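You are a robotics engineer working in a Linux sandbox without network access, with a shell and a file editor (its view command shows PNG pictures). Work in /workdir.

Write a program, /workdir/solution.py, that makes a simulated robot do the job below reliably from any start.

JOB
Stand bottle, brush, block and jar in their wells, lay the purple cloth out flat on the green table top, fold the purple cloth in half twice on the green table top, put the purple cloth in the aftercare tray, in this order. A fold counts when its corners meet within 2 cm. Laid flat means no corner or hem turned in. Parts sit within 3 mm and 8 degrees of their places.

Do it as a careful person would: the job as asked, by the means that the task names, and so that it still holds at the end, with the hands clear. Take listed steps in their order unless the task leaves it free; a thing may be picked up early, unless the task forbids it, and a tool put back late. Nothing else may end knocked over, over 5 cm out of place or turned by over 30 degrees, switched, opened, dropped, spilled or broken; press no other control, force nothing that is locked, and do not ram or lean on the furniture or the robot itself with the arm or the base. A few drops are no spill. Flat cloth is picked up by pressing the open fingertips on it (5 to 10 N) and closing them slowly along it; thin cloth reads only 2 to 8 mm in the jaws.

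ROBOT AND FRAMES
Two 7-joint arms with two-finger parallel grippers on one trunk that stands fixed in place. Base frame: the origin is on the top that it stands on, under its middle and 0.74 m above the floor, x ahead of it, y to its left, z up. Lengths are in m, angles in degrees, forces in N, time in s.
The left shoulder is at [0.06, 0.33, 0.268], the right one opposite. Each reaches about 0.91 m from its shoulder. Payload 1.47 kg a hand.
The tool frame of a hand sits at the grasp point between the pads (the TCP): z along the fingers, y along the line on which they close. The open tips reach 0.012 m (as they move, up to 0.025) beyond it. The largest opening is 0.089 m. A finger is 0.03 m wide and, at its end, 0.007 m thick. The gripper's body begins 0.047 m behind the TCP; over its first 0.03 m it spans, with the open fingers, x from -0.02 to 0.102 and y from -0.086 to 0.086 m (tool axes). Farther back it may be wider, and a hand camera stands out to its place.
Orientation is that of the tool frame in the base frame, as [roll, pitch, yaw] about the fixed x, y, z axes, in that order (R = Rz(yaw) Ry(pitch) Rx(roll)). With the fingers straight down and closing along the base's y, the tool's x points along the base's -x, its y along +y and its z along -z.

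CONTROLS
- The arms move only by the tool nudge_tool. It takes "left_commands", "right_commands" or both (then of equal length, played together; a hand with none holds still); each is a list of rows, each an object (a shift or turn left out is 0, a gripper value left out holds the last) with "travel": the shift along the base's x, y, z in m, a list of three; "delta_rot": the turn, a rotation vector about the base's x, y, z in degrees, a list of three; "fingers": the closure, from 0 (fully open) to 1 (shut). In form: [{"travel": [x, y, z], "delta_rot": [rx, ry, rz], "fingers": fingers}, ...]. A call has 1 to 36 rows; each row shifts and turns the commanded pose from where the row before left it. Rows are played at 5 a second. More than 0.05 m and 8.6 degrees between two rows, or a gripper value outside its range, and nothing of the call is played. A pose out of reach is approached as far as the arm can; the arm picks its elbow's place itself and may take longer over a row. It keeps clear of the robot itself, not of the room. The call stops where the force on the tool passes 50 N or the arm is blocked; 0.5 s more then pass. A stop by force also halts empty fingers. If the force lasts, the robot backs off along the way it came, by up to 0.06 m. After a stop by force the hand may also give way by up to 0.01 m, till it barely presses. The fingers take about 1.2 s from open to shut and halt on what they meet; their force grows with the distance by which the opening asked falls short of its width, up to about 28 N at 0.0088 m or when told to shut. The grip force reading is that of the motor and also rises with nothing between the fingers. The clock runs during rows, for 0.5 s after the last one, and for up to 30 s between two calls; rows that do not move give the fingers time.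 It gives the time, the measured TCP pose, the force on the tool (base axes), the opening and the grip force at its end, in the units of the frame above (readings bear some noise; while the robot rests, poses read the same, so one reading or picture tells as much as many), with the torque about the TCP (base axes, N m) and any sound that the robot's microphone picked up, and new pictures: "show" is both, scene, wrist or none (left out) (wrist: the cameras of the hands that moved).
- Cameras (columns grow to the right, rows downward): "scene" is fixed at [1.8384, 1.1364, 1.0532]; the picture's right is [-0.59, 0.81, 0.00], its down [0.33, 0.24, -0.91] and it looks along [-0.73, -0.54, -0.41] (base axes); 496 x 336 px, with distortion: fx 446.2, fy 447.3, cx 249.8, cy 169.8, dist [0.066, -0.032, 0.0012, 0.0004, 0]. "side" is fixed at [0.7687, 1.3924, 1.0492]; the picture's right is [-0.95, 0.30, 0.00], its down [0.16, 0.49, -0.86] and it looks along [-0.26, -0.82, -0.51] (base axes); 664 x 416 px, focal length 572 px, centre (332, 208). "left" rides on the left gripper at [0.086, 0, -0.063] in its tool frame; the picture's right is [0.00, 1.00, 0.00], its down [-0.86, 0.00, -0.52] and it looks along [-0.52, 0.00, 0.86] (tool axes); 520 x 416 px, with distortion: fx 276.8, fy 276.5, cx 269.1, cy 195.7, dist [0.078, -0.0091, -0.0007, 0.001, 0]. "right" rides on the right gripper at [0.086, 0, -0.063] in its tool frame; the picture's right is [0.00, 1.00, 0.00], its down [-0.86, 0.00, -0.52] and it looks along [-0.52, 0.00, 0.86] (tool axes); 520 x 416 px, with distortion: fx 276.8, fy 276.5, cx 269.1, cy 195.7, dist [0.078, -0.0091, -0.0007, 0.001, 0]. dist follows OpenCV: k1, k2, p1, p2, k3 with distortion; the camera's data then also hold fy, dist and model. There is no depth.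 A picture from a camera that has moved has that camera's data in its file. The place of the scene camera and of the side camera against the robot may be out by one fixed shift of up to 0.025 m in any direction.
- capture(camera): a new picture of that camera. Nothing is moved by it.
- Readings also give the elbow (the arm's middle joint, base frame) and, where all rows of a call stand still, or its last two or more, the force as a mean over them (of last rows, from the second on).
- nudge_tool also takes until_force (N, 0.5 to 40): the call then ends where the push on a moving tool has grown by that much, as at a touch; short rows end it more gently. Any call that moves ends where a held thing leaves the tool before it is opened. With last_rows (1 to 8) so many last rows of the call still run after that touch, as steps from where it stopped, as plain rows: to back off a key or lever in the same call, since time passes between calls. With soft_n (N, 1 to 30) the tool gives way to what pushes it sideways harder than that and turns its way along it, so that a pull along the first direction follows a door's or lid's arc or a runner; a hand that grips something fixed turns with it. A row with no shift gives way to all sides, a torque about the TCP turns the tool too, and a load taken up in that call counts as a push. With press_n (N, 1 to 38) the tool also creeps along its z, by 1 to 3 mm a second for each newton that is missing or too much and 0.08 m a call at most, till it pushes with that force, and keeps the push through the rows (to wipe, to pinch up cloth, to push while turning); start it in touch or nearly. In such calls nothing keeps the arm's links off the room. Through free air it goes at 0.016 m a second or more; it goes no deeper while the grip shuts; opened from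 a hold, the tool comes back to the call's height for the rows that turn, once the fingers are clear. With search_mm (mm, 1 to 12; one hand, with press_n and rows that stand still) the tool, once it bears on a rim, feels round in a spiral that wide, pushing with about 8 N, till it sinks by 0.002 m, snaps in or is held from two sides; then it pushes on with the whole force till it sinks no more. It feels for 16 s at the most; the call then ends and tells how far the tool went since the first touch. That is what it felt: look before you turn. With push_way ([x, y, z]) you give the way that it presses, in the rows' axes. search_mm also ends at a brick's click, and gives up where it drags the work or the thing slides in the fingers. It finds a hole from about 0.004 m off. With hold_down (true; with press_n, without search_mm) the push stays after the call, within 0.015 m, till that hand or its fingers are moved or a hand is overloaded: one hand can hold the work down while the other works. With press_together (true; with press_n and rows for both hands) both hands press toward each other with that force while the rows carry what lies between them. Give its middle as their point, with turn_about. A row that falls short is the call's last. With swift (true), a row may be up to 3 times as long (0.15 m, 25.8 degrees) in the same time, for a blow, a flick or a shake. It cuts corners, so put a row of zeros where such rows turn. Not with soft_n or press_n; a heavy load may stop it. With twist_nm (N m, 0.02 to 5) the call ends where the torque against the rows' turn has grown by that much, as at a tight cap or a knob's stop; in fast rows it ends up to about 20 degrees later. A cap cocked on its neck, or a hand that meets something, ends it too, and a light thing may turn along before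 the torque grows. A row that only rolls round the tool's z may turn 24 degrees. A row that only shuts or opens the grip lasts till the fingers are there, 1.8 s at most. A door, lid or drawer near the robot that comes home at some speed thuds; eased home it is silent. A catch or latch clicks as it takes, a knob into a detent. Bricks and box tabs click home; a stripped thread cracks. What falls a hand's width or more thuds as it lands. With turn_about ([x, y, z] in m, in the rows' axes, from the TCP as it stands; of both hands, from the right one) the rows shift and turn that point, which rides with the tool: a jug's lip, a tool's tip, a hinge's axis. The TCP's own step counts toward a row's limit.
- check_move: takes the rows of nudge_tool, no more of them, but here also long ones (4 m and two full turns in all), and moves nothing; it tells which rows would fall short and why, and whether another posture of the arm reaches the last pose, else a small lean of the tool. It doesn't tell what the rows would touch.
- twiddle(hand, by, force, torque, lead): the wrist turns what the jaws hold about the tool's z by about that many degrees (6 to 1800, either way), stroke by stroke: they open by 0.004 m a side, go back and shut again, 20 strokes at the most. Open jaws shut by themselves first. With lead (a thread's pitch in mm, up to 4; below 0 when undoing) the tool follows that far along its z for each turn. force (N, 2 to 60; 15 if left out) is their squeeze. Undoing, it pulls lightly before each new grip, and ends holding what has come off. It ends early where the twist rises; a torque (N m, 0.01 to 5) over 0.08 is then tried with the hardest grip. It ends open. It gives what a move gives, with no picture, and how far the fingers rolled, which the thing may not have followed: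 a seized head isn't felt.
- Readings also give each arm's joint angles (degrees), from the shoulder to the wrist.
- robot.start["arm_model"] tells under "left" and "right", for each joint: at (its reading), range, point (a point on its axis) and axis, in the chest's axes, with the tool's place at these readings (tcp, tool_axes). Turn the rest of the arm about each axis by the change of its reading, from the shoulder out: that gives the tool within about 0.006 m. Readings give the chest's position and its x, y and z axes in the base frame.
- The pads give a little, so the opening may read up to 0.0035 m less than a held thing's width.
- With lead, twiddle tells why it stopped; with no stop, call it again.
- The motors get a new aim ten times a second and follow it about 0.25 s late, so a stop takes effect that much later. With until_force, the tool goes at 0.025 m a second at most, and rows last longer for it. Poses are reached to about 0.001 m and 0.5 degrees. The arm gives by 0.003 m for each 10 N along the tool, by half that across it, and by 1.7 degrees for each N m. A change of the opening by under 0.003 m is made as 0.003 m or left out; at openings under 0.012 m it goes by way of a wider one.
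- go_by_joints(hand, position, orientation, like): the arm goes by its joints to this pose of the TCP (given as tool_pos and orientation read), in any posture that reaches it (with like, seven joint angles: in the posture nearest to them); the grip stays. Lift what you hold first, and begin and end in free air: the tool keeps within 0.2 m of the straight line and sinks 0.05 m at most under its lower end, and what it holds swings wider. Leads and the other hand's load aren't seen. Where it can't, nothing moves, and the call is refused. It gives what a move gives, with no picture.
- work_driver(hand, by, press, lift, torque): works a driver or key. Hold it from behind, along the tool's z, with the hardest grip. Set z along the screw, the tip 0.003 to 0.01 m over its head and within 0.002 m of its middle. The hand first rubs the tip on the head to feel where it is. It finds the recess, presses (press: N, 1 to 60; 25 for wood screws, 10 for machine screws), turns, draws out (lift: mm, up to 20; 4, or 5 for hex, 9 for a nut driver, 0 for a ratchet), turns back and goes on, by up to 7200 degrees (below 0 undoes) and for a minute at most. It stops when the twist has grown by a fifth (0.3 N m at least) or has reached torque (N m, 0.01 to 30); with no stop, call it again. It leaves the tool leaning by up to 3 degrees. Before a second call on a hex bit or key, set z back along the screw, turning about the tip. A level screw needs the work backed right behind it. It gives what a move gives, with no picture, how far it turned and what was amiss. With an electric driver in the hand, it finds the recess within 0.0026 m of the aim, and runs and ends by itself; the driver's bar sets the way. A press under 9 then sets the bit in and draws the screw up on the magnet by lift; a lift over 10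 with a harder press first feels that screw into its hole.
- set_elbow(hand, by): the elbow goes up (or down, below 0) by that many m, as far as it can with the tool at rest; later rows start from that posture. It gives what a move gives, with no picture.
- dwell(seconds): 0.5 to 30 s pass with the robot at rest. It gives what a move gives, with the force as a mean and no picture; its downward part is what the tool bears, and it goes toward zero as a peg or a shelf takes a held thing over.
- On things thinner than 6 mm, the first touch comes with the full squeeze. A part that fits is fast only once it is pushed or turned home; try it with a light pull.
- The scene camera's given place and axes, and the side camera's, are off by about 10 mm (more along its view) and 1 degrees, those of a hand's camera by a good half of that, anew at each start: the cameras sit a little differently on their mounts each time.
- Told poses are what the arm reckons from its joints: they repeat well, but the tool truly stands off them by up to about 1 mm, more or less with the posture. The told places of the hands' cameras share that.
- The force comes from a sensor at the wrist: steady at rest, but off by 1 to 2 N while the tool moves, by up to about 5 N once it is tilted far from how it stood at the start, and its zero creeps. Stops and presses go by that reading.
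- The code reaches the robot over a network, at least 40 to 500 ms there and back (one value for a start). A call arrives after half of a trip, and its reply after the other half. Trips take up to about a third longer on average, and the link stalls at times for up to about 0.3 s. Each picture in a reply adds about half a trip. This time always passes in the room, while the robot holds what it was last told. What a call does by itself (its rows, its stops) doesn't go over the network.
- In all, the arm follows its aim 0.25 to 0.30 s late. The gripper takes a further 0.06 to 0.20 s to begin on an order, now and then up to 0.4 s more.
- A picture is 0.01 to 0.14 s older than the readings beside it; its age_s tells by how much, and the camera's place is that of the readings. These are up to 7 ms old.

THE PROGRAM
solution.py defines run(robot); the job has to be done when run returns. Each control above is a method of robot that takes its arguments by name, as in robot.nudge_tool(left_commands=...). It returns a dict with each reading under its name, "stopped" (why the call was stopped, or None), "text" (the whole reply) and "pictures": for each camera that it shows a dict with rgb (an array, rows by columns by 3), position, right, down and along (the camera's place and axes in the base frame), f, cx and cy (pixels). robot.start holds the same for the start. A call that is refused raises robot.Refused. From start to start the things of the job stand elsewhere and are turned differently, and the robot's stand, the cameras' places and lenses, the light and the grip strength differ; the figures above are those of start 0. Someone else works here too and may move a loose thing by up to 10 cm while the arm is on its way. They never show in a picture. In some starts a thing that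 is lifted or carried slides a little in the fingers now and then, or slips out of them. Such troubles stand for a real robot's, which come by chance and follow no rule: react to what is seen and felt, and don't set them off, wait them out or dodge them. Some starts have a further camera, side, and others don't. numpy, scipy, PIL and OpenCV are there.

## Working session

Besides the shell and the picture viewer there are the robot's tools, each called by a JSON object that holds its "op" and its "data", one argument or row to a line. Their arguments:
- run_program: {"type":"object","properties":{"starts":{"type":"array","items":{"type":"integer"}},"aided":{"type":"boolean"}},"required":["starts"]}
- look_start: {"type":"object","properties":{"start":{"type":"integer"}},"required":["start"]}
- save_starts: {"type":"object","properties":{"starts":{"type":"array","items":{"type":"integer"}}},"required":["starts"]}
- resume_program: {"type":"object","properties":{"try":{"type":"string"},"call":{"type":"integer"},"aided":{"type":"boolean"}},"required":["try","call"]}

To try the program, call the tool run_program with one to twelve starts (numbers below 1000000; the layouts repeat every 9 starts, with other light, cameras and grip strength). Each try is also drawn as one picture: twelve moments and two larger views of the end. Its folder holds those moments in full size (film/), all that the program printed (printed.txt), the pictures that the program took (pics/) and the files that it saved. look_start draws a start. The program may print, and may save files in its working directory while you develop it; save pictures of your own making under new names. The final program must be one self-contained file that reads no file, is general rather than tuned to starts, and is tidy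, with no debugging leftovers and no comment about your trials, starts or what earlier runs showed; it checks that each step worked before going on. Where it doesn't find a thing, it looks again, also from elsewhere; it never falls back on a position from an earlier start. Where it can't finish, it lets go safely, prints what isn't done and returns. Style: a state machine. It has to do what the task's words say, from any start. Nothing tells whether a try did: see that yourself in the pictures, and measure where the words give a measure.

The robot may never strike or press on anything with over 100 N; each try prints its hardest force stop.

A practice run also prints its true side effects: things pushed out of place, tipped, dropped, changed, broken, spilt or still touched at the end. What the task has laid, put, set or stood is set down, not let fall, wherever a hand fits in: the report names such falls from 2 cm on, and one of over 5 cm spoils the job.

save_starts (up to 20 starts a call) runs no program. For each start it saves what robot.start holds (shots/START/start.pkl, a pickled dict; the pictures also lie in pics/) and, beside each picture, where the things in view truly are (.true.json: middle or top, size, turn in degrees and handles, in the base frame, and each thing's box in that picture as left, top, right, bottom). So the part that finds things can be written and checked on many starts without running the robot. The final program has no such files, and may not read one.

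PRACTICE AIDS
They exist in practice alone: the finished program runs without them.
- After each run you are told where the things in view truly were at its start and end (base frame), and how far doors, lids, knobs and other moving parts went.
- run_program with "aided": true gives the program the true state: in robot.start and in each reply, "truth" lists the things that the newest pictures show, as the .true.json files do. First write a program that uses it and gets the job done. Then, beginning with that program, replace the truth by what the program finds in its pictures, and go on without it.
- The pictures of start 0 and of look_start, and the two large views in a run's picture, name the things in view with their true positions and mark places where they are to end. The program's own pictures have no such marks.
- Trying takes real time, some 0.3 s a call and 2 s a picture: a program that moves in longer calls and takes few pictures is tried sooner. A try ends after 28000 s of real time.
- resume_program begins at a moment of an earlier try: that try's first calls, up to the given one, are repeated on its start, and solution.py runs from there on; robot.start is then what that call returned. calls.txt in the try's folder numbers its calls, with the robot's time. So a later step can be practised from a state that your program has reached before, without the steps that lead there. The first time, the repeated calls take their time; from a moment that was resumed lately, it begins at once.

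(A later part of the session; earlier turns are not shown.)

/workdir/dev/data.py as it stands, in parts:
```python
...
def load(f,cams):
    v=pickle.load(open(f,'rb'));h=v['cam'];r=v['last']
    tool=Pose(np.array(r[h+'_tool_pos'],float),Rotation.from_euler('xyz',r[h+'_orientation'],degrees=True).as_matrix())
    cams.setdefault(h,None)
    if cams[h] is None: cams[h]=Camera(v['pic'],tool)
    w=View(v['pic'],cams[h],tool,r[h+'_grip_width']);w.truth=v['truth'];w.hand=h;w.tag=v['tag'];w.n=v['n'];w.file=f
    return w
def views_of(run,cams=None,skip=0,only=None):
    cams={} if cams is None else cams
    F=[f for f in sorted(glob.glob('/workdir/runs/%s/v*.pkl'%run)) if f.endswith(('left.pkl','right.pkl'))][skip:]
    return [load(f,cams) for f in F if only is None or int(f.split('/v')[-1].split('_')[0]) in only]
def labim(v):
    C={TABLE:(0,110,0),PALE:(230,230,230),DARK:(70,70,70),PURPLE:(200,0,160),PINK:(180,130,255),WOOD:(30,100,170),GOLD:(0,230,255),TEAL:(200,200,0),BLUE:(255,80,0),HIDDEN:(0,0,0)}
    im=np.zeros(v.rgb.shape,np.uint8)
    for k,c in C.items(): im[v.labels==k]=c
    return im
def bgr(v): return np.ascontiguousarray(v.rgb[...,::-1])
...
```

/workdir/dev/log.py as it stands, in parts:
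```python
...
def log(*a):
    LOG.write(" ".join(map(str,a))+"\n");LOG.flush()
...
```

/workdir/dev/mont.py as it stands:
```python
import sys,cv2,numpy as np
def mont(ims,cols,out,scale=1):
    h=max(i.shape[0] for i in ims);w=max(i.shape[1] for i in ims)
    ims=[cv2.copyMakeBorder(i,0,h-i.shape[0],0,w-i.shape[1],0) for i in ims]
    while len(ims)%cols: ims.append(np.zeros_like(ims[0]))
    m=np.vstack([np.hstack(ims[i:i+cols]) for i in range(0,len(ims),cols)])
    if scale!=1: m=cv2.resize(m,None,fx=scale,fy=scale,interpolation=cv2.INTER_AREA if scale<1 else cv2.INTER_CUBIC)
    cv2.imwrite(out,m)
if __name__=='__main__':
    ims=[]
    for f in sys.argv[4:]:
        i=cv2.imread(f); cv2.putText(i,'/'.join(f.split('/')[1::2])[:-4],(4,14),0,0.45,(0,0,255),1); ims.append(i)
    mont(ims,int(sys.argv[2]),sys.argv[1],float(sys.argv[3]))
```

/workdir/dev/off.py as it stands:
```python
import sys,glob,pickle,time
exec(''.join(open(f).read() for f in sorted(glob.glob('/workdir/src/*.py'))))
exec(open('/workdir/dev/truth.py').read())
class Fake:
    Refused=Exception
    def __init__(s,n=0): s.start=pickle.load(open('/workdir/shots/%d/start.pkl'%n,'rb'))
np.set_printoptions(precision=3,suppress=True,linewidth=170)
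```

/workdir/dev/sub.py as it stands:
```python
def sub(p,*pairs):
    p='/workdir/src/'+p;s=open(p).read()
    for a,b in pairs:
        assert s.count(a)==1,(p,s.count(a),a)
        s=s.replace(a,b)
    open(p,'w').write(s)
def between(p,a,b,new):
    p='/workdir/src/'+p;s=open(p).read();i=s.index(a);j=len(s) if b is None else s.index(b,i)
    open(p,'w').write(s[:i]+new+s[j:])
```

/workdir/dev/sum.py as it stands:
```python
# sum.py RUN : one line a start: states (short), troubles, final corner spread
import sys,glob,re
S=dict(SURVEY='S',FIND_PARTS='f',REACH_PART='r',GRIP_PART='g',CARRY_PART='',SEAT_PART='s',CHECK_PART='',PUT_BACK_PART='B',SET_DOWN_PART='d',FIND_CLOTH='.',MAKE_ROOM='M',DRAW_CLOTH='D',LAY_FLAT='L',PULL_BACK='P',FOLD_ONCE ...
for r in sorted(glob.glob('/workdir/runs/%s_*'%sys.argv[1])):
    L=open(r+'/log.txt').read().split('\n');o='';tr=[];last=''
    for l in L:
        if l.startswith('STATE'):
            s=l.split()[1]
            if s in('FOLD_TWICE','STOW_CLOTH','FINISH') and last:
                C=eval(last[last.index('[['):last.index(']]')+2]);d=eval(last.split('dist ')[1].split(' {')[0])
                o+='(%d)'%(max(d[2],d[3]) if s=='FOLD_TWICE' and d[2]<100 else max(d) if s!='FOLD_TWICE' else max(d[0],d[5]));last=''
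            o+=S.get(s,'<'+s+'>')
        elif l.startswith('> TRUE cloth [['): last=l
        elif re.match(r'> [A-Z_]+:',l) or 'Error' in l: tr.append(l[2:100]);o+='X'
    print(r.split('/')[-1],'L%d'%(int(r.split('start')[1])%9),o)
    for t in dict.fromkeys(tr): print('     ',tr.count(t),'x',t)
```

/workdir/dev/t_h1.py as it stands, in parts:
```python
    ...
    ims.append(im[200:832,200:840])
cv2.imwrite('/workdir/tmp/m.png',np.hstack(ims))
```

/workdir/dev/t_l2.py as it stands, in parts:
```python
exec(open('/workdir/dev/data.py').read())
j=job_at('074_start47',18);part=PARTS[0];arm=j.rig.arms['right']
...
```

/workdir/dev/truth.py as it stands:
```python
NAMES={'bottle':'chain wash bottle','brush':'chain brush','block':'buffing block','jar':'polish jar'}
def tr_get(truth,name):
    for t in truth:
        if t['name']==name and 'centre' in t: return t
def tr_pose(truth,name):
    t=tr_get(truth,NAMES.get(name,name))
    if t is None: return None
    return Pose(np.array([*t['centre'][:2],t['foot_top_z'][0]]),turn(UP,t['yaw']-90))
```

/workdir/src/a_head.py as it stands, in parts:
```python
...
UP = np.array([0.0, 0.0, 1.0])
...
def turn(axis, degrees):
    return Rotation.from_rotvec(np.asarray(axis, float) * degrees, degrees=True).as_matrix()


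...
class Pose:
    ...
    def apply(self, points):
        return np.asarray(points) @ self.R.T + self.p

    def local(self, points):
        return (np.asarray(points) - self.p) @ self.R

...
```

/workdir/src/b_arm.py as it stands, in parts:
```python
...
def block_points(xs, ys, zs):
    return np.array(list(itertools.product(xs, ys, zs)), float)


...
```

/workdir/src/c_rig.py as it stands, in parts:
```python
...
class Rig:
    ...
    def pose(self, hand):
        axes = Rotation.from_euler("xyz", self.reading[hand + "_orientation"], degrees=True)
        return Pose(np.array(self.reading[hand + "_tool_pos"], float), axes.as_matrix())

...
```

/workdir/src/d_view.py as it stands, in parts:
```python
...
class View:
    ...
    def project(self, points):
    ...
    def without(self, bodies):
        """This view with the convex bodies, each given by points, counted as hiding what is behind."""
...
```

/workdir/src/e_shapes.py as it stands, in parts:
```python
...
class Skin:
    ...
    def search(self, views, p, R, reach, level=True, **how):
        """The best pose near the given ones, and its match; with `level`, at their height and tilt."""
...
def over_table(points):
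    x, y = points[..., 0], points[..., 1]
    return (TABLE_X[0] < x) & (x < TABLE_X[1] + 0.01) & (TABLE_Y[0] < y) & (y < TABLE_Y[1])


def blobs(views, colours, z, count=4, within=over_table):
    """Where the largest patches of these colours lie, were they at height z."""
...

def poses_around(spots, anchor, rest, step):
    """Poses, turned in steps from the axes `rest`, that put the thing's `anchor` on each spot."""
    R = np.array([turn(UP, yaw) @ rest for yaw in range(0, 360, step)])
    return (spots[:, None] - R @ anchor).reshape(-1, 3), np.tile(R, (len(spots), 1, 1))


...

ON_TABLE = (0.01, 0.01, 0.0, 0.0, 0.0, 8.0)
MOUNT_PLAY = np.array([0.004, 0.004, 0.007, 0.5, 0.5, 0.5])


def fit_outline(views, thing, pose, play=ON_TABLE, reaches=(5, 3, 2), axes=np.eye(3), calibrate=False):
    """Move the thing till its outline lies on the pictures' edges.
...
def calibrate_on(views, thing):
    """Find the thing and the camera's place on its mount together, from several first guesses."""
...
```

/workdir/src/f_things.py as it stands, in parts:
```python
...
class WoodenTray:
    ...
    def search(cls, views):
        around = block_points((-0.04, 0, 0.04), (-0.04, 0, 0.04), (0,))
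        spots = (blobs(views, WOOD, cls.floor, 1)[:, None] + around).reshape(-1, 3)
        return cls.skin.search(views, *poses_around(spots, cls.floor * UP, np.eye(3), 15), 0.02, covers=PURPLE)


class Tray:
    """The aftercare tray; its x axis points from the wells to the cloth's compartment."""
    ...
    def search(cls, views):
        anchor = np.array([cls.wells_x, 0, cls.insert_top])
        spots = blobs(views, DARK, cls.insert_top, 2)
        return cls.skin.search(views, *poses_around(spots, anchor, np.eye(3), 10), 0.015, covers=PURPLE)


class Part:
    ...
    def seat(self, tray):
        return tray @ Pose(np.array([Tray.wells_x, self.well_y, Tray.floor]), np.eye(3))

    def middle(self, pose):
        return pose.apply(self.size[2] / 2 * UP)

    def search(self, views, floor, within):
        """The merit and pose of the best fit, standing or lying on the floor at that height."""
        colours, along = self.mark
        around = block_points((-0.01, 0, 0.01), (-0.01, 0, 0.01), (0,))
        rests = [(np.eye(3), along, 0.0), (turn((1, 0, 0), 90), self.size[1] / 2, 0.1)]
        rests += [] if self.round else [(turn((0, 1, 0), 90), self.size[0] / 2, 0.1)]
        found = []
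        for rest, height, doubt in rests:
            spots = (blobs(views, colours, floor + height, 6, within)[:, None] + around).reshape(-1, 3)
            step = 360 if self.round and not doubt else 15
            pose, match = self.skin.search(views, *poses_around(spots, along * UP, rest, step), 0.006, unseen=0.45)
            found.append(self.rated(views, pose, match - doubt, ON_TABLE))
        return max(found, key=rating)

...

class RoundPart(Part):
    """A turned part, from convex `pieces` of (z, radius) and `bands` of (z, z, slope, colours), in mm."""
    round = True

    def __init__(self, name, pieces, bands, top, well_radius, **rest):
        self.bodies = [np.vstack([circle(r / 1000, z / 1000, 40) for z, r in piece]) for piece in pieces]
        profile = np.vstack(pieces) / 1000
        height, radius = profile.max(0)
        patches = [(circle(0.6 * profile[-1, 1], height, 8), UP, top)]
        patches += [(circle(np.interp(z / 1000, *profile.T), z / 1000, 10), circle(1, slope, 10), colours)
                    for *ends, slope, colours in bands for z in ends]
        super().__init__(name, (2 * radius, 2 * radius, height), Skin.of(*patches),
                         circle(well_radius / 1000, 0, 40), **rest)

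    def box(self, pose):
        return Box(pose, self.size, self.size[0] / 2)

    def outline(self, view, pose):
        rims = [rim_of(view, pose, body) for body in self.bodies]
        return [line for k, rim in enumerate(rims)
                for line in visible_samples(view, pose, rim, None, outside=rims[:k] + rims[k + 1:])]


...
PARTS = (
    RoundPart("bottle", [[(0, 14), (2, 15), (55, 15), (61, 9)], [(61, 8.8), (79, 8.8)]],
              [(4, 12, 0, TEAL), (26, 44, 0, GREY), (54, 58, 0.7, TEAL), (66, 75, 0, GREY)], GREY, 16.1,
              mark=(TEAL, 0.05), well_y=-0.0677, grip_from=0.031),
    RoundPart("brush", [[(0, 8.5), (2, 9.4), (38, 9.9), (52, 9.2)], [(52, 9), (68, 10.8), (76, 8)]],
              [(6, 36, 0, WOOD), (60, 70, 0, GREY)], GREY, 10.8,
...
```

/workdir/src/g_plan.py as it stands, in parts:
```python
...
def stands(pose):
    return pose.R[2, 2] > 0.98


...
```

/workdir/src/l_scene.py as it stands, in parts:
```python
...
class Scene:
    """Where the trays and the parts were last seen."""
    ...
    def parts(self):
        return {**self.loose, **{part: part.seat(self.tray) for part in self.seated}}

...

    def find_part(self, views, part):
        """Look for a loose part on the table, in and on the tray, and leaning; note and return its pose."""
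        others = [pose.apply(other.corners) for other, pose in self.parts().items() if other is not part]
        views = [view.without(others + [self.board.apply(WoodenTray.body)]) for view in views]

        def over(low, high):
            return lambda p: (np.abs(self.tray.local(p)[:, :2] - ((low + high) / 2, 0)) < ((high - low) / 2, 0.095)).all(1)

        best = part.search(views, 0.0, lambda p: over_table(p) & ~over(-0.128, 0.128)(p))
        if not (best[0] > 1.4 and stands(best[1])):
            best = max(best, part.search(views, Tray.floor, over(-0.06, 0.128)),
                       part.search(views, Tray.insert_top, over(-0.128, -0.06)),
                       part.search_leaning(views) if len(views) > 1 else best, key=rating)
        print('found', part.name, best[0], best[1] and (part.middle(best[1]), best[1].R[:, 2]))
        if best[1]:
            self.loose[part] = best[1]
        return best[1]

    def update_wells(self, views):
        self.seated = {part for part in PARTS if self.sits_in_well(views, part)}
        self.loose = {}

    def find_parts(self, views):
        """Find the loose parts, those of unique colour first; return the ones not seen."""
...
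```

{"op": "run_program", "data": {
  "starts": [0,1,2,3,4,5],
  "aided": true
}}

```text
start 0: the program ran to its end; ended at 499 s after 253 calls; force stops 0; side effects: none; picture: runs/075_start0/film.png
truly, at the start (base frame, m): aftercare tray middle [0.339, -0.394, 0.014], turned 86.0 degrees; chain wash bottle middle [0.187, -0.213, 0.04], turned 103.0 degrees; chain brush middle [0.267, -0.153, 0.038], turned 98.0 degrees; buffing block middle [0.357, -0.254, 0.03], turned 100.0 degrees; polish jar middle [0.466, -0.193, 0.021], turned 91.0 degrees; purple cloth middle [0.341, 0.232, 0.013], its own corners [[0.457, 0.168, 0.001], [0.467, 0.328, 0.003], [0.196, 0.3, 0.001], [0.206, 0.143, 0.007]], 62% lying open; green table top top [0.185, -0.072, 0.0], turned -90.0 degrees; aftercare tray top [0.371, -0.396, 0.004], turned -94.0 degrees; wooden tray middle [0.228, 0.145, 0.009], turned 85.0 degrees
truly, at the end (base frame, m): aftercare tray middle [0.339, -0.394, 0.014], turned 86.0 degrees; chain wash bottle middle [0.218, -0.535, 0.011], turned -90.0 degrees; chain brush middle [0.267, -0.153, 0.038], turned 98.0 degrees; buffing block middle [0.357, -0.254, 0.03], turned 100.0 degrees; polish jar middle [0.466, -0.193, 0.021], turned 91.0 degrees; purple cloth middle [0.341, 0.232, 0.013], its own corners [[0.457, 0.168, 0.001], [0.467, 0.328, 0.003], [0.196, 0.3, 0.001], [0.206, 0.143, 0.007]], 62% lying open; green table top top [0.185, -0.072, 0.0], turned -90.0 degrees; aftercare tray top [0.371, -0.396, 0.004], turned -94.0 degrees; wooden tray middle [0.228, 0.145, 0.009], turned 85.0 degrees; battery pack middle [0.27, 0.468, 0.025], turned 90.0 degrees; red lead middle [0.385, 0.538, 0.003]

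start 1: the program ran to its end; ended at 769 s after 408 calls; force stops 0; side effects: ck jar on the floor; picture: runs/075_start1/film.png
truly, at the start (base frame, m): aftercare tray middle [0.288, -0.376, 0.014], turned 89.0 degrees; chain wash bottle middle [0.164, -0.109, 0.04], turned 126.0 degrees; chain brush middle [0.238, -0.128, 0.038], turned 94.0 degrees; buffing block middle [0.415, -0.167, 0.03], turned 61.0 degrees; polish jar middle [0.486, -0.286, 0.021], turned 66.0 degrees; purple cloth middle [0.341, 0.232, 0.012], its own corners [[0.458, 0.135, 0.026], [0.464, 0.327, 0.003], [0.195, 0.302, 0.001], [0.205, 0.142, 0.007]], 63% lying open; green table top top [0.185, -0.072, 0.0], turned -90.0 degrees; aftercare tray top [0.32, -0.376, 0.004], turned -91.0 degrees; wooden tray middle [0.299, 0.153, 0.009], turned 81.0 degrees
truly, at the end (base frame, m): aftercare tray middle [0.403, -0.164, 0.029], turned -161.0 degrees; chain wash bottle middle [0.405, -0.211, 0.03], turned -65.0 degrees; chain brush middle [0.238, -0.128, 0.038], turned 94.0 degrees; buffing block middle [0.435, -0.131, 0.011], turned 70.0 degrees; polish jar middle [0.589, -0.241, -0.719], turned 172.0 degrees; purple cloth middle [0.341, 0.232, 0.012], its own corners [[0.458, 0.135, 0.026], [0.464, 0.327, 0.003], [0.195, 0.302, 0.001], [0.205, 0.142, 0.007]], 63% lying open; green table top top [0.185, -0.072, 0.0], turned -90.0 degrees; aftercare tray top [0.393, -0.133, 0.021], turned 19.0 degrees; wooden tray middle [0.299, 0.153, 0.009], turned 81.0 degrees; battery pack middle [0.27, 0.468, 0.025], turned 90.0 degrees; red lead middle [0.385, 0.538, 0.003]; lens stand middle [0.269, 0.57, 0.055], turned 90.0 degrees

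start 2: the program ran to its end; ended at 453 s after 219 calls; force stops 0; side effects: none; picture: runs/075_start2/film.png
truly, at the start (base frame, m): aftercare tray middle [0.357, -0.382, 0.014], turned 88.0 degrees; chain wash bottle middle [0.359, -0.16, 0.04], turned 76.0 degrees; chain brush middle [0.26, -0.176, 0.038], turned 77.0 degrees; buffing block middle [0.353, -0.112, 0.03], turned 113.0 degrees; polish jar middle [0.442, -0.112, 0.021], turned 86.0 degrees; purple cloth middle [0.341, 0.232, 0.013], its own corners [[0.453, 0.169, 0.001], [0.467, 0.329, 0.003], [0.196, 0.301, 0.001], [0.205, 0.143, 0.007]], 61% lying open; green table top top [0.185, -0.073, 0.0], turned -90.0 degrees; aftercare tray top [0.389, -0.383, 0.004], turned -92.0 degrees; wooden tray middle [0.245, 0.144, 0.009], turned 82.0 degrees
truly, at the end (base frame, m): aftercare tray middle [0.357, -0.382, 0.014], turned 89.0 degrees; chain wash bottle middle [0.263, -0.448, 0.044], turned 107.0 degrees; chain brush middle [0.264, -0.406, 0.042], turned 35.0 degrees; buffing block middle [0.265, -0.368, 0.034], turned -93.0 degrees; polish jar middle [0.267, -0.318, 0.025], turned 84.0 degrees; purple cloth middle [0.341, 0.232, 0.013], its own corners [[0.453, 0.169, 0.001], [0.467, 0.329, 0.003], [0.196, 0.301, 0.001], [0.205, 0.143, 0.007]], 61% lying open; green table top top [0.185, -0.073, 0.0], turned -90.0 degrees; aftercare tray top [0.389, -0.383, 0.004], turned -91.0 degrees; wooden tray middle [0.245, 0.144, 0.009], turned 82.0 degrees; battery pack middle [0.27, 0.468, 0.025], turned 90.0 degrees; red lead middle [0.385, 0.538, 0.003]; lens stand middle [0.269, 0.57, 0.055], turned 90.0 degrees

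start 3: the program ran to its end; ended at 611 s after 325 calls; force stops 0; side effects: none; picture: runs/075_start3/film.png
truly, at the start (base frame, m): aftercare tray middle [0.369, -0.384, 0.014], turned 89.0 degrees; chain wash bottle middle [0.346, -0.156, 0.04], turned 124.0 degrees; chain brush middle [0.2, -0.131, 0.038], turned 78.0 degrees; buffing block middle [0.333, -0.235, 0.03], turned 71.0 degrees; polish jar middle [0.481, -0.157, 0.021], turned 67.0 degrees; purple cloth middle [0.341, 0.231, 0.015], its own corners [[0.459, 0.182, 0.006], [0.465, 0.319, 0.023], [0.198, 0.301, 0.006], [0.205, 0.143, 0.007]], 60% lying open; green table top top [0.185, -0.073, 0.0], turned -90.0 degrees; aftercare tray top [0.401, -0.384, 0.004], turned -91.0 degrees; wooden tray middle [0.303, 0.222, 0.009], turned 91.0 degrees
truly, at the end (base frame, m): aftercare tray middle [0.369, -0.384, 0.014], turned 89.0 degrees; chain wash bottle middle [0.276, -0.45, 0.044], turned 119.0 degrees; chain brush middle [0.276, -0.408, 0.042], turned 27.0 degrees; buffing block middle [0.278, -0.37, 0.034], turned 89.0 degrees; polish jar middle [0.314, -0.242, 0.02], turned 1.0 degrees; purple cloth middle [0.341, 0.231, 0.015], its own corners [[0.459, 0.182, 0.006], [0.465, 0.319, 0.023], [0.198, 0.301, 0.006], [0.205, 0.143, 0.007]], 60% lying open; green table top top [0.185, -0.073, 0.0], turned -90.0 degrees; aftercare tray top [0.401, -0.384, 0.004], turned -91.0 degrees; wooden tray middle [0.303, 0.222, 0.009], turned 91.0 degrees; battery pack middle [0.27, 0.468, 0.025], turned 90.0 degrees; red lead middle [0.385, 0.538, 0.003]; lens stand middle [0.269, 0.57, 0.055], turned 90.0 degrees

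start 4: the program ran to its end; ended at 1412 s after 418 calls; force stops 0; side effects: none; picture: runs/075_start4/film.png
truly, at the start (base frame, m): aftercare tray middle [0.339, -0.39, 0.014], turned 84.0 degrees; chain wash bottle middle [0.207, -0.148, 0.04], turned 53.0 degrees; chain brush middle [0.245, -0.201, 0.038], turned 113.0 degrees; buffing block middle [0.321, -0.172, 0.03], turned 81.0 degrees; polish jar middle [0.432, -0.148, 0.021], turned 116.0 degrees; purple cloth middle [0.341, 0.232, 0.013], its own corners [[0.452, 0.19, 0.009], [0.468, 0.327, 0.003], [0.196, 0.3, 0.001], [0.204, 0.144, 0.007]], 61% lying open; green table top top [0.185, -0.072, 0.0], turned -90.0 degrees; aftercare tray top [0.371, -0.393, 0.004], turned -96.0 degrees; wooden tray middle [0.271, 0.138, 0.009], turned 94.0 degrees
truly, at the end (base frame, m): aftercare tray middle [0.339, -0.39, 0.014], turned 84.0 degrees; chain wash bottle middle [0.134, -0.388, 0.015], turned -1.0 degrees; chain brush middle [0.245, -0.201, 0.038], turned 113.0 degrees; buffing block middle [0.321, -0.172, 0.03], turned 81.0 degrees; polish jar middle [0.432, -0.148, 0.021], turned 116.0 degrees; purple cloth middle [0.341, 0.232, 0.013], its own corners [[0.452, 0.19, 0.009], [0.468, 0.327, 0.003], [0.196, 0.3, 0.001], [0.204, 0.144, 0.007]], 61% lying open; green table top top [0.185, -0.072, 0.0], turned -90.0 degrees; aftercare tray top [0.371, -0.393, 0.004], turned -96.0 degrees; wooden tray middle [0.271, 0.138, 0.009], turned 94.0 degrees; battery pack middle [0.27, 0.468, 0.025], turned 90.0 degrees; red lead middle [0.385, 0.538, 0.003]; lens stand middle [0.269, 0.57, 0.055], turned 90.0 degrees

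start 5: the program ran to its end; ended at 509 s after 253 calls; force stops 0; side effects: none; picture: runs/075_start5/film.png
truly, at the start (base frame, m): aftercare tray middle [0.379, -0.384, 0.014], turned 90.0 degrees; chain wash bottle middle [0.257, -0.12, 0.04], turned 106.0 degrees; chain brush middle [0.313, -0.132, 0.038], turned 110.0 degrees; buffing block middle [0.405, -0.221, 0.03], turned 89.0 degrees; polish jar middle [0.464, -0.135, 0.021], turned 109.0 degrees; purple cloth middle [0.341, 0.23, 0.014], its own corners [[0.463, 0.172, 0.006], [0.462, 0.318, 0.006], [0.196, 0.299, 0.008], [0.204, 0.143, 0.007]], 60% lying open; green table top top [0.185, -0.072, 0.0], turned -90.0 degrees; aftercare tray top [0.411, -0.384, 0.004], turned -90.0 degrees; wooden tray middle [0.338, 0.216, 0.009], turned 93.0 degrees
truly, at the end (base frame, m): aftercare tray middle [0.375, -0.385, 0.014], turned 89.0 degrees; chain wash bottle middle [0.282, -0.451, 0.044], turned 107.0 degrees; chain brush middle [0.282, -0.409, 0.042], turned 149.0 degrees; buffing block middle [0.284, -0.371, 0.034], turned 89.0 degrees; polish jar middle [0.284, -0.323, 0.025], turned 87.0 degrees; purple cloth middle [0.341, 0.23, 0.014], its own corners [[0.463, 0.172, 0.006], [0.462, 0.318, 0.006], [0.196, 0.299, 0.008], [0.204, 0.143, 0.007]], 60% lying open; green table top top [0.185, -0.072, 0.0], turned -90.0 degrees; aftercare tray top [0.407, -0.386, 0.004], turned -91.0 degrees; wooden tray middle [0.338, 0.216, 0.009], turned 93.0 degrees; battery pack middle [0.27, 0.468, 0.025], turned 90.0 degrees; red lead middle [0.385, 0.538, 0.003]; lens stand middle [0.269, 0.57, 0.055], turned 90.0 degrees
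```

```bash
cd /workdir; python3 dev/sum.py 075 | cut -c1-170 | grep -v purpose; for s in 1 2 3 5; do echo == $s; grep -E "^> TRUE [a-z]+ \[" runs/075_start$s/log.txt | grep -v cloth | awk '{k=$3$4$5$6} k!=p{print} {p=k}' | cut -c8-110 | head -12; done
```

```text
075_start0 L0 SrgXfXfXfrXfrXfrXfrXfrXfrXfrXfrXfrXfrXfrXfrXfrXfrXfrXfrXfrXfrXfrXfrXfrXfrXfrXfrXfrXfrXfrXfrXf!
      2 x FIND_PARTS: the bottle is not to be seen
      28 x REACH_PART: no clear way to move the bottle
075_start1 L1 SrgXfrgdfXfXfXfXfXfrXfrXfrgdfXfXfXfXfXfXfXfXfXfXfXfXfXfXfXfXfXfXfXfXfXf!
      26 x FIND_PARTS: the aftercare tray is not to be seen
      2 x REACH_PART: no clear way to move the bottle
075_start2 L2 SrgXfrgdfrgdfrgsrgXfrgsrrgXfrgdfrgsrgXfrgsf.
075_start3 L3 SrgXfXfrgsrgXfrXfrXfrrXfrXfrrrXfrrXfrgsrgXfrgsrgXfrrXfrrrrXfrrrrXfrrrr!
      1 x FIND_PARTS: stopped (right hand): the arm was blocked (upper arm on something outside); the comman
      5 x REACH_PART: the brush is not where it was
      1 x REACH_PART: the right arm cannot change its posture
      3 x REACH_PART: the jar is not where it was
075_start4 L4 SrgXfrXfrXfrXfrXfrXfrXfrXfrXfrXfrXfrXfrXfrXfrXfrXfrXfrXfrXfrXfrXfrXfrXfrXfrXfrXfrXfrXfrXfrXfr!
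      20 x REACH_PART: the right arm cannot change its posture
      6 x REACH_PART: the arm fell short
      3 x REACH_PART: no clear way to move the bottle
075_start5 L5 SrgXfrgdfrgdfrgsrgXfrXfrgdfrgdfrgsrgXfrgsrgXfrgsf.
      1 x REACH_PART: the brush is not where it was
== 1
bottle [0.396, -0.373, 0.019] tilt 90 yaw 1.0 | err [ 0.4 -0.  -0.2] 91 2
jar [0.486, -0.286, 0.021] tilt 0 yaw 66.0 | err None None 2
bottle [0.396, -0.373, 0.019] tilt 90 yaw 1.0 | err [ 0.2 -0.2 -1.7] 89 3
bottle [0.411, -0.208, 0.03] tilt 87 yaw 91.0 | err [-1.9  0.7 -4.1] 89 2
block [0.431, -0.131, 0.01] tilt 86 yaw 71.0 | err None None 2
jar [0.589, -0.241, -0.719] tilt 180 yaw 172.0 | err None None 2
bottle [0.411, -0.208, 0.03] tilt 87 yaw 91.0 | err [0.5 0.9 0.3] 87 3
block [0.431, -0.131, 0.01] tilt 86 yaw 71.0 | err None None 3
jar [0.589, -0.241, -0.719] tilt 180 yaw 172.0 | err None None 3
bottle [0.411, -0.208, 0.03] tilt 87 yaw 91.0 | err [0.9 1.  3.1] 86 4
block [0.431, -0.131, 0.01] tilt 86 yaw 71.0 | err None None 4
jar [0.589, -0.241, -0.719] tilt 180 yaw 172.0 | err None None 4
== 2
bottle [0.358, -0.327, 0.019] tilt 90 yaw 88.0 | err [2.  0.2 0. ] 90 2
bottle [0.379, -0.198, 0.015] tilt 90 yaw 110.0 | err [ 1.6 -0.7  0. ] 90 2
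block [0.353, -0.112, 0.03] tilt 0 yaw 113.0 | err [-2.8  8.6  0.9] 20 2
block [0.353, -0.227, 0.008] tilt 90 yaw 91.0 | err None None 2
== 3
jar [0.481, -0.157, 0.021] tilt 0 yaw 67.0 | err None None 2
brush [0.259, -0.335, 0.064] tilt 0 yaw 28.0 | err None None 1
jar [0.481, -0.157, 0.021] tilt 0 yaw 67.0 | err None None 2
jar [0.314, -0.242, 0.02] tilt 89 yaw 1.0 | err None None 2
== 5
bottle [0.377, -0.203, 0.015] tilt 90 yaw 24.0 | err [0.5 0.  0. ] 90 2
jar [0.464, -0.135, 0.021] tilt 0 yaw 109.0 | err None None 2
bottle [0.377, -0.203, 0.015] tilt 90 yaw 24.0 | err [0.3 0.1 0. ] 90 3
jar [0.464, -0.135, 0.021] tilt 0 yaw 109.0 | err None None 3
bottle [0.377, -0.203, 0.015] tilt 90 yaw 24.0 | err [0.3 0.4 0. ] 90 4
jar [0.464, -0.135, 0.021] tilt 0 yaw 109.0 | err None None 4
bottle [0.377, -0.203, 0.015] tilt 90 yaw 24.0 | err [0.2 0.4 0. ] 90 5
bottle [0.379, -0.042, 0.015] tilt 90 yaw 110.0 | err [ 0.2 -0.1  0. ] 90 2
jar [0.464, -0.135, 0.021] tilt 0 yaw 109.0 | err None None 2
bottle [0.379, -0.042, 0.015] tilt 90 yaw 110.0 | err [ 0.3 -0.2  0. ] 90 3
jar [0.464, -0.135, 0.021] tilt 0 yaw 109.0 | err None None 2
brush [0.291, -0.346, 0.036] tilt 90 yaw -175.0 | err [18.3 -7.5 27.8] 0 2
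```

```bash
cd /workdir && cat > dev/t_d1.py <<'E'
# crops round a part in given captures: picture and labels
exec(open('/workdir/dev/data.py').read())
ims=[]
for a in sys.argv[1:]:
    run,name,ns=a.split(':');ns=list(map(int,ns.split(',')));cams={};V={v.n:v for v in views_of(run,cams,only=set(ns)|set(range(20)))}
    calibrate_on([v for v in V.values() if v.hand=='right' and v.tag=='SURVEY'][:2],Tray)
    for n in ns:
        v=V[n];t=tr_get(v.truth,NAMES[name])
        if not t: continue
        c=v.project(np.array(t['centre']));r=int(np.clip(0.06*277/np.linalg.norm(v.pose.p-t['centre']),30,130))
        cut=lambda im:cv2.resize(cv2.getRectSubPix(im,(2*r,2*r),tuple(map(float,c))),(200,200),interpolation=cv2.INTER_CUBIC)
        im=np.vstack([cut(bgr(v)),cut(labim(v))]);cv2.putText(im,'%s #%d'%(run[4:],n),(3,14),0,0.45,(0,0,255),1);ims.append(im)
while len(ims)%7: ims.append(ims[0]*0)
cv2.imwrite('/workdir/tmp/m.png',np.vstack([np.hstack(ims[i:i+7]) for i in range(0,len(ims),7)]))
E
grep -E "capture|TRUE (brush|jar) \[|found (brush|jar)" runs/075_start3/log.txt | awk '/capture/{n=$1; next} {print n, $0}' | sed 's/array//g' | cut -c1-150 | awk 'NR>12 && NR<30'; echo; grep -E "capture|TRUE (brush|jar) \[|found (brush|jar)" runs/075_start3/log.txt | awk '/capture/{n=$1; next} {print n, $0}' | sed 's/array//g' | cut -c1-150 | grep jar | tail -22 | head -12; echo; grep -E "capture|TRUE brush \[" runs/075_start5/log.txt | awk '/capture/{n=$1; next} {print n, $0}' | cut -c1-150 | head -5
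```

```text
#85 > found jar 1.584325291420539 (([ 0.4806, -0.1569,  0.021 ]), ([0., 0., 1.]))
#85 > found brush 1.9240060894053508 (([ 0.259 , -0.3351,  0.0638]), ([0., 0., 1.]))
#89 > found brush 0.0 None
#89 > TRUE brush [0.259, -0.335, 0.064] tilt 0 yaw 28.0 | err None None 1
#97 > found jar 1.5164747069117102 (([ 0.4809, -0.1561,  0.021 ]), ([0., 0., 1.]))
#97 > found brush 1.8973856035233987 (([ 0.2585, -0.3352,  0.0638]), ([0., 0., 1.]))
#101 > found brush 1.3842274146223676 (([ 0.2568, -0.3185,  0.0366]), ([0.0405, 0.9992, 0.    ]))
#101 > TRUE brush [0.259, -0.335, 0.064] tilt 0 yaw 28.0 | err [ -2.2  16.5 -27.4] 90 1
#121 > found jar 1.5812430302956244 (([ 0.4807, -0.1563,  0.021 ]), ([0., 0., 1.]))
#121 > found brush 1.8828072465081185 (([ 0.259 , -0.3351,  0.0638]), ([0., 0., 1.]))
#125 > found brush 0.0 None
#125 > TRUE brush [0.259, -0.335, 0.064] tilt 0 yaw 28.0 | err None None 1
#133 > found jar 1.4899217457576737 (([ 0.4802, -0.1566,  0.021 ]), ([0., 0., 1.]))
#133 > found brush 1.8973645094752223 (([ 0.2586, -0.3349,  0.0638]), ([0., 0., 1.]))
#137 > found brush 1.4781502818809193 (([ 0.2555, -0.3397,  0.0638]), ([0., 0., 1.]))
#139 > found brush 1.5143823596255508 (([ 0.2557, -0.3458,  0.0638]), ([0., 0., 1.]))
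#141 > found brush 0.0 None

#275 > found jar 0.0 None
#275 > TRUE jar [0.314, -0.242, 0.02] tilt 89 yaw 1.0 | err None None 4
#283 > found jar 1.1777079027420965 (([ 0.3166, -0.243 ,  0.021 ]), ([0., 0., 1.]))
#283 > TRUE jar [0.314, -0.242, 0.02] tilt 89 yaw 1.0 | err [ 2.6 -1.   1. ] 0 2
#287 > found jar 1.5028382756288892 (([ 0.3144, -0.2404,  0.0204]), ([0.0212, 0.9998, 0.    ]))
#287 > TRUE jar [0.314, -0.242, 0.02] tilt 89 yaw 1.0 | err [0.4 1.6 0.4] 90 1
#292 > found jar 1.1901001760929937 (([ 0.3165, -0.2429,  0.021 ]), ([0., 0., 1.]))
#292 > TRUE jar [0.314, -0.242, 0.02] tilt 89 yaw 1.0 | err [ 2.5 -0.9  1. ] 0 3
#297 > found jar 1.5826037933749726 (([ 0.3143, -0.2418,  0.0204]), ([0.0127, 0.9999, 0.    ]))
#297 > TRUE jar [0.314, -0.242, 0.02] tilt 89 yaw 1.0 | err [0.3 0.2 0.4] 90 1
#302 > found jar 0.0 None
#302 > TRUE jar [0.314, -0.242, 0.02] tilt 89 yaw 1.0 | err None None 3

#105 > TRUE brush [0.291, -0.346, 0.036] tilt 90 yaw -175.0 | err [18.3 -7.5 27.8] 0 2
#109 > TRUE brush [0.291, -0.346, 0.036] tilt 90 yaw -175.0 | err None None 1
#117 > TRUE brush [0.291, -0.346, 0.036] tilt 90 yaw -175.0 | err [ 0.1 -0.4  0.6] 90 2
#121 > TRUE brush [0.291, -0.346, 0.036] tilt 90 yaw -175.0 | err [0.1 0.2 0.6] 90 3
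#138 > TRUE brush [0.341, -0.119, 0.01] tilt 89 yaw -75.0 | err [ 0.4 -0.8  0.8] 90 2
```

```bash
cd /workdir && python3 dev/t_d1.py 075_start3:brush:89,101,125,137 075_start3:jar:275,283,287,297 075_start5:brush:105,109,121 && echo ok
```

```text
ok
```

View /workdir/tmp/m.png

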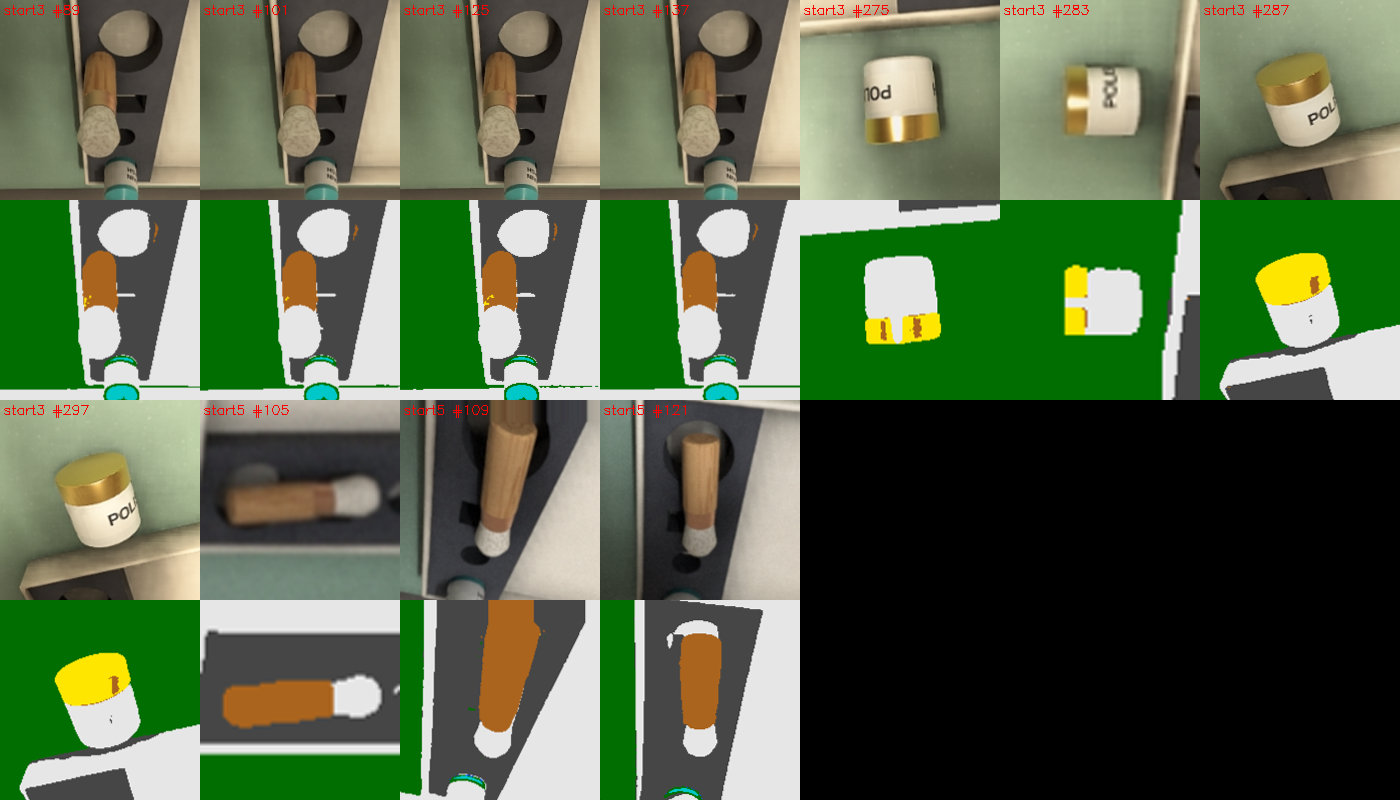

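```bash
cd /workdir && sed -n '1,28p' src/d_view.py | grep -E "=" | head -12; cat > tmp/e.py <<'E'
exec(open('/workdir/dev/sub.py').read())
between('f_things.py','    def search(self, views, floor, within):','class RoundPart','''    def search(self, views, floor, within, lying=False):
        """The merit and pose of the best fit, standing or else lying on the floor at that height."""
        colours, along = self.mark
        around = block_points((-0.01, 0, 0.01), (-0.01, 0, 0.01), (0,))
        rests = [(np.eye(3), along, (0,) if self.round else range(0, 180, 15))]
        if lying:
            rests = [(turn(axis, 90), width / 2, range(start, start + 90, 15)) for start in range(0, 360, 90)
                     for axis, width in zip(np.eye(3), self.size[1::-1][:1 if self.round else 2])]
        found = []
        for rest, height, yaws in rests:
            spots = (blobs(views, colours, floor + height, 6, within)[:, None] + around).reshape(-1, 3)
            pose, _ = self.skin.search(views, *poses_around(spots, along * UP, rest, yaws), 0.006, unseen=0.45)
            found.append(self.rated(views, pose, 0.05 * lying))
        return max(found, key=rating)

    def search_leaning(self, views):
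        """The same for any attitude; it takes views from two places."""
        colours, along = self.mark
        spots = np.vstack([blobs(views, colours, z, 3) for z in (0.01, 0.025, 0.04, 0.055)])
        rests = [turn(axis, tilt) for axis in np.eye(3)[:1 if self.round else 2] for tilt in (10, 35, 60, 85, 110)]
        found = []
        for start in range(0, 360, 90):
            poses = [poses_around(spots, along * UP, rest, range(start, start + 90, 22)) for rest in rests]
            pose, _ = self.skin.search(views, *map(np.vstack, zip(*poses)), 0.006, level=False, unseen=0.45)
            found.append(self.rated(views, pose, 0.17, ANY_WAY))
        return max(found, key=rating)

    def rated(self, views, pose, doubt=0.0, play=ON_TABLE):
        """The merit of a likely pose, 0 if it does not convince, and that pose refined."""
        def match(at):
            return self.skin.match(views, at.p[None], at.R[None], unseen=0.45)[0]

        fit = pose and match(pose) > 0.35 and fit_outline(views, self, pose, play, (6, 4, 3, 2))
        merit = fit and fit.count > 25 and fit.support > 0.5 and match(fit.pose) + fit.support - doubt
        return (merit, fit.pose) if merit and merit > 1.15 else (0.0, None)


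''')
sub('f_things.py',("np.eye(3), 15), 0.02","np.eye(3), range(0, 180, 15)), 0.02"),("np.eye(3), 10), 0.015","np.eye(3), range(0, 360, 10)), 0.015"))
sub('e_shapes.py',('''def poses_around(spots, anchor, rest, step):
    """Poses, turned in steps from the axes `rest`, that put the thing's `anchor` on each spot."""
    R = np.array([turn(UP, yaw) @ rest for yaw in range(0, 360, step)])''','''def poses_around(spots, anchor, rest, yaws):
    """Poses, turned by the yaws from the axes `rest`, that put the thing's `anchor` on each spot."""
    R = np.array([turn(UP, yaw) @ rest for yaw in yaws])'''),
("ON_TABLE = (0.01, 0.01, 0.0, 0.0, 0.0, 8.0)\n","ON_TABLE = (0.01, 0.01, 0.0, 0.0, 0.0, 8.0)\nANY_WAY = (0.004, 0.004, 0.004, 6.0, 6.0, 6.0)\n"))
between('l_scene.py','    def find_part(self, views, part):','    def update_wells','''    def find_part(self, views, part):
        """Look for a loose part where it was, standing, lying and leaning; note and return its pose."""
        others = [pose.apply(other.corners) for other, pose in self.parts().items() if other is not part]
        views = [view.without(others + [self.board.apply(WoodenTray.body)]) for view in views]

        def over(low, high, half):
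            return lambda p: (np.abs(self.tray.local(p)[:, :2] - ((low + high) / 2, 0)) < ((high - low) / 2, half)).all(1)

        floors = ((0.0, lambda p: over_table(p) & ~over(-0.115, 0.115, 0.085)(p)),
                  (Tray.floor, over(-0.065, 0.13, 0.1)), (Tray.insert_top, over(-0.145, -0.045, 0.11)))
        best = max(part.rated(views, self.loose.get(part), -0.1), part.search(views, *floors[0]), key=rating)
        if best[0] < 1.5:
            found = [part.search(views, *floor) for floor in floors[1:]]
            found += [part.search(views, *floor, lying=True) for floor in floors]
            best = max(best, *found, key=rating)
        if best[0] < 1.65 and len(views) > 1 and not (best[0] > 1.4 and stands(best[1])):
            best = max(best, part.search_leaning(views), key=rating)
        print('found', part.name, best[0], best[1] and (part.middle(best[1]), best[1].R[:, 2]))
        if best[1]:
            self.loose[part] = best[1]
        return best[1]

''')
E
python3 tmp/e.py; cat > dev/t_d2.py <<'E'
# replay find_part for the part in turn, in each FIND_PARTS, against the truth
exec(open('/workdir/dev/data.py').read())
import builtins,re
LAST=[]
def print(*a): LAST[:]=a
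for run in sorted(sum([glob.glob('/workdir/runs/'+a+'*') for a in sys.argv[2:]],[])):
    run=run.split('/')[-1];L=open('/workdir/runs/%s/log.txt'%run).read().split('\n');groups=[];seen=set()
    for l in L:
        if l.startswith('STATE'): groups.append((l.split()[1],[]))
        m=re.match(r'  #(\d+) capture right',l)
        if m: groups[-1][1].append(int(m[1]))
    cams={};S=views_of(run,cams,only=set(groups[0][1][:2]));tray=calibrate_on(S,Tray)
    board=tr_pose(pickle.load(open(sorted(glob.glob('/workdir/runs/%s/v*left.pkl'%run))[0],'rb'))['truth'],'wooden tray')
    for st,ns in groups:
        if st!='FIND_PARTS' or len(ns)<2: continue
        T=sum([pickle.load(open('/workdir/runs/%s/v%03d_right.pkl'%(run,n),'rb'))['truth'] for n in ns[::-1]],[])
        sc=Scene();sc.tray=tr_pose(T,'aftercare tray');sc.board=board
        if not sc.tray or tr_get(T,'aftercare tray')['tilt']>3: continue
        sc.seated={p for p in PARTS if tr_get(T,NAMES[p.name]) and np.linalg.norm(p.middle(p.seat(sc.tray))-tr_get(T,NAMES[p.name])['centre'])<0.005}
        for part in PARTS:
            t=tr_get(T,NAMES[part.name])
            if part in sc.seated or not t: continue
            key=(part.name,*np.round(t['centre'],2));odd=t['tilt']>3 or t['foot_top_z'][0]>0.002
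            if key in seen or (not odd and sys.argv[1]=='odd') or (odd and sys.argv[1]=='plain'): continue
            seen.add(key);V=views_of(run,cams,only=set(ns));o=[]
            for k in range(2,len(V)+1):
                sc.loose={};t0=time.time();r=sc.find_part(V[:k],part)
                o.append('%.2f %s %.0fs'%(LAST[2],r and '%dmm %d°'%(1000*np.linalg.norm(part.middle(r)-t['centre']),np.degrees(np.arccos(np.clip(r.R[2,2],-1,1)))),time.time()-t0))
                if r: break
            builtins.print(run[1:],ns[0],part.name,t['centre'],t['tilt'],'|',' | '.join(o))
E
(python3 dev/t_d2.py odd 075_start0 075_start2 075_start3 062_start32 > tmp/o1.txt 2>&1 &  python3 dev/t_d2.py odd 075_start1 075_start4 075_start5 074_start47 074_start56 071_start39 > tmp/o2.txt 2>&1; wait); cat tmp/o1.txt tmp/o2.txt
```

```text
TABLE, PALE, DARK, PURPLE, PINK, WOOD, GOLD, TEAL, BLUE, HIDDEN = (1 << k for k in range(10))
GREY = PALE | DARK
TINTS = ((TABLE, (0.0, 0.0)), (TABLE, (-0.1, -0.04)), (PALE, (0.15, 0.04)), (PALE, (0.13, 0.16)),
        axes = np.array([picture["right"], picture["down"], picture["along"]], float).T
        told = Pose(np.array(picture["position"], float), Rotation.from_matrix(axes).as_matrix())
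        self.seat = tool.inverse() @ told
        self.mount = np.zeros(6)
        self.tint = None
    def over(self, point, height, yaw, tilt=31.0):
        R = hand_axes(yaw, tilt)
        along = R @ self.seat.R @ (0, -0.17, 1)
62_start32 27 bottle [0.266, -0.271, 0.034] 54 | 1.46 0mm 52° 2s
75_start0 26 bottle [0.218, -0.535, 0.011] 90 | 1.35 0mm 88° 1s
75_start2 34 bottle [0.358, -0.327, 0.019] 90 | 1.61 1mm 89° 2s
75_start2 48 bottle [0.379, -0.198, 0.015] 90 | 1.60 1mm 89° 1s
75_start2 139 block [0.353, -0.227, 0.008] 90 | 0.00 None 0s | 0.00 None 0s | 0.00 None 0s | 1.44 1mm 89° 3s
75_start3 34 bottle [0.324, -0.399, 0.044] 0 | 1.54 0mm 0° 1s
75_start3 71 brush [0.259, -0.335, 0.064] 0 | 1.90 0mm 0° 1s
75_start3 233 jar [0.314, -0.242, 0.02] 89 | 1.50 0mm 89° 1s
74_start47 64 block [0.378, -0.165, 0.015] 90 | 0.00 None 1s
74_start56 41 bottle [0.326, -0.164, 0.042] 56 | 1.63 1mm 57° 2s
75_start1 28 bottle [0.396, -0.373, 0.019] 90 | 1.46 1mm 89° 1s
75_start4 32 bottle [0.135, -0.388, 0.015] 90 | 1.52 0mm 89° 1s
75_start4 48 bottle [0.134, -0.388, 0.015] 90 | 1.53 0mm 89° 2s
75_start5 28 bottle [0.377, -0.203, 0.015] 90 | 1.40 0mm 89° 1s
75_start5 48 bottle [0.379, -0.042, 0.015] 90 | 1.56 0mm 89° 1s
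75_start5 103 brush [0.291, -0.346, 0.036] 90 | 1.92 0mm 89° 0s
75_start5 136 brush [0.341, -0.119, 0.01] 89 | 1.68 1mm 89° 0s
75_start5 197 block [0.313, -0.332, 0.056] 0 | 1.69 0mm 0° 1s
```

```bash
cd /workdir && grep -E "capture" runs/075_start2/log.txt | awk '{print $1}' | tr -d '#' | awk '$1>=139 && $1<160' | tr '\n' ','; grep -E "capture" runs/074_start47/log.txt | awk '{print $1}' | tr -d '#' | awk '$1>=64 && $1<70' | tr '\n' ','; python3 dev/t_d1.py 075_start2:block:$(grep -E "capture" runs/075_start2/log.txt | awk '{print $1}' | tr -d '#' | awk '$1>=139 && $1<160' | head -5 | tr '\n' ',' | sed 's/,$//') 074_start47:block:$(grep -E "capture" runs/074_start47/log.txt | awk '{print $1}' | tr -d '#' | awk '$1>=64' | head -2| tr '\n' ',' | sed 's/,$//') && echo ok
```

```text
139,143,145,147,149,154,64,68,ok
```

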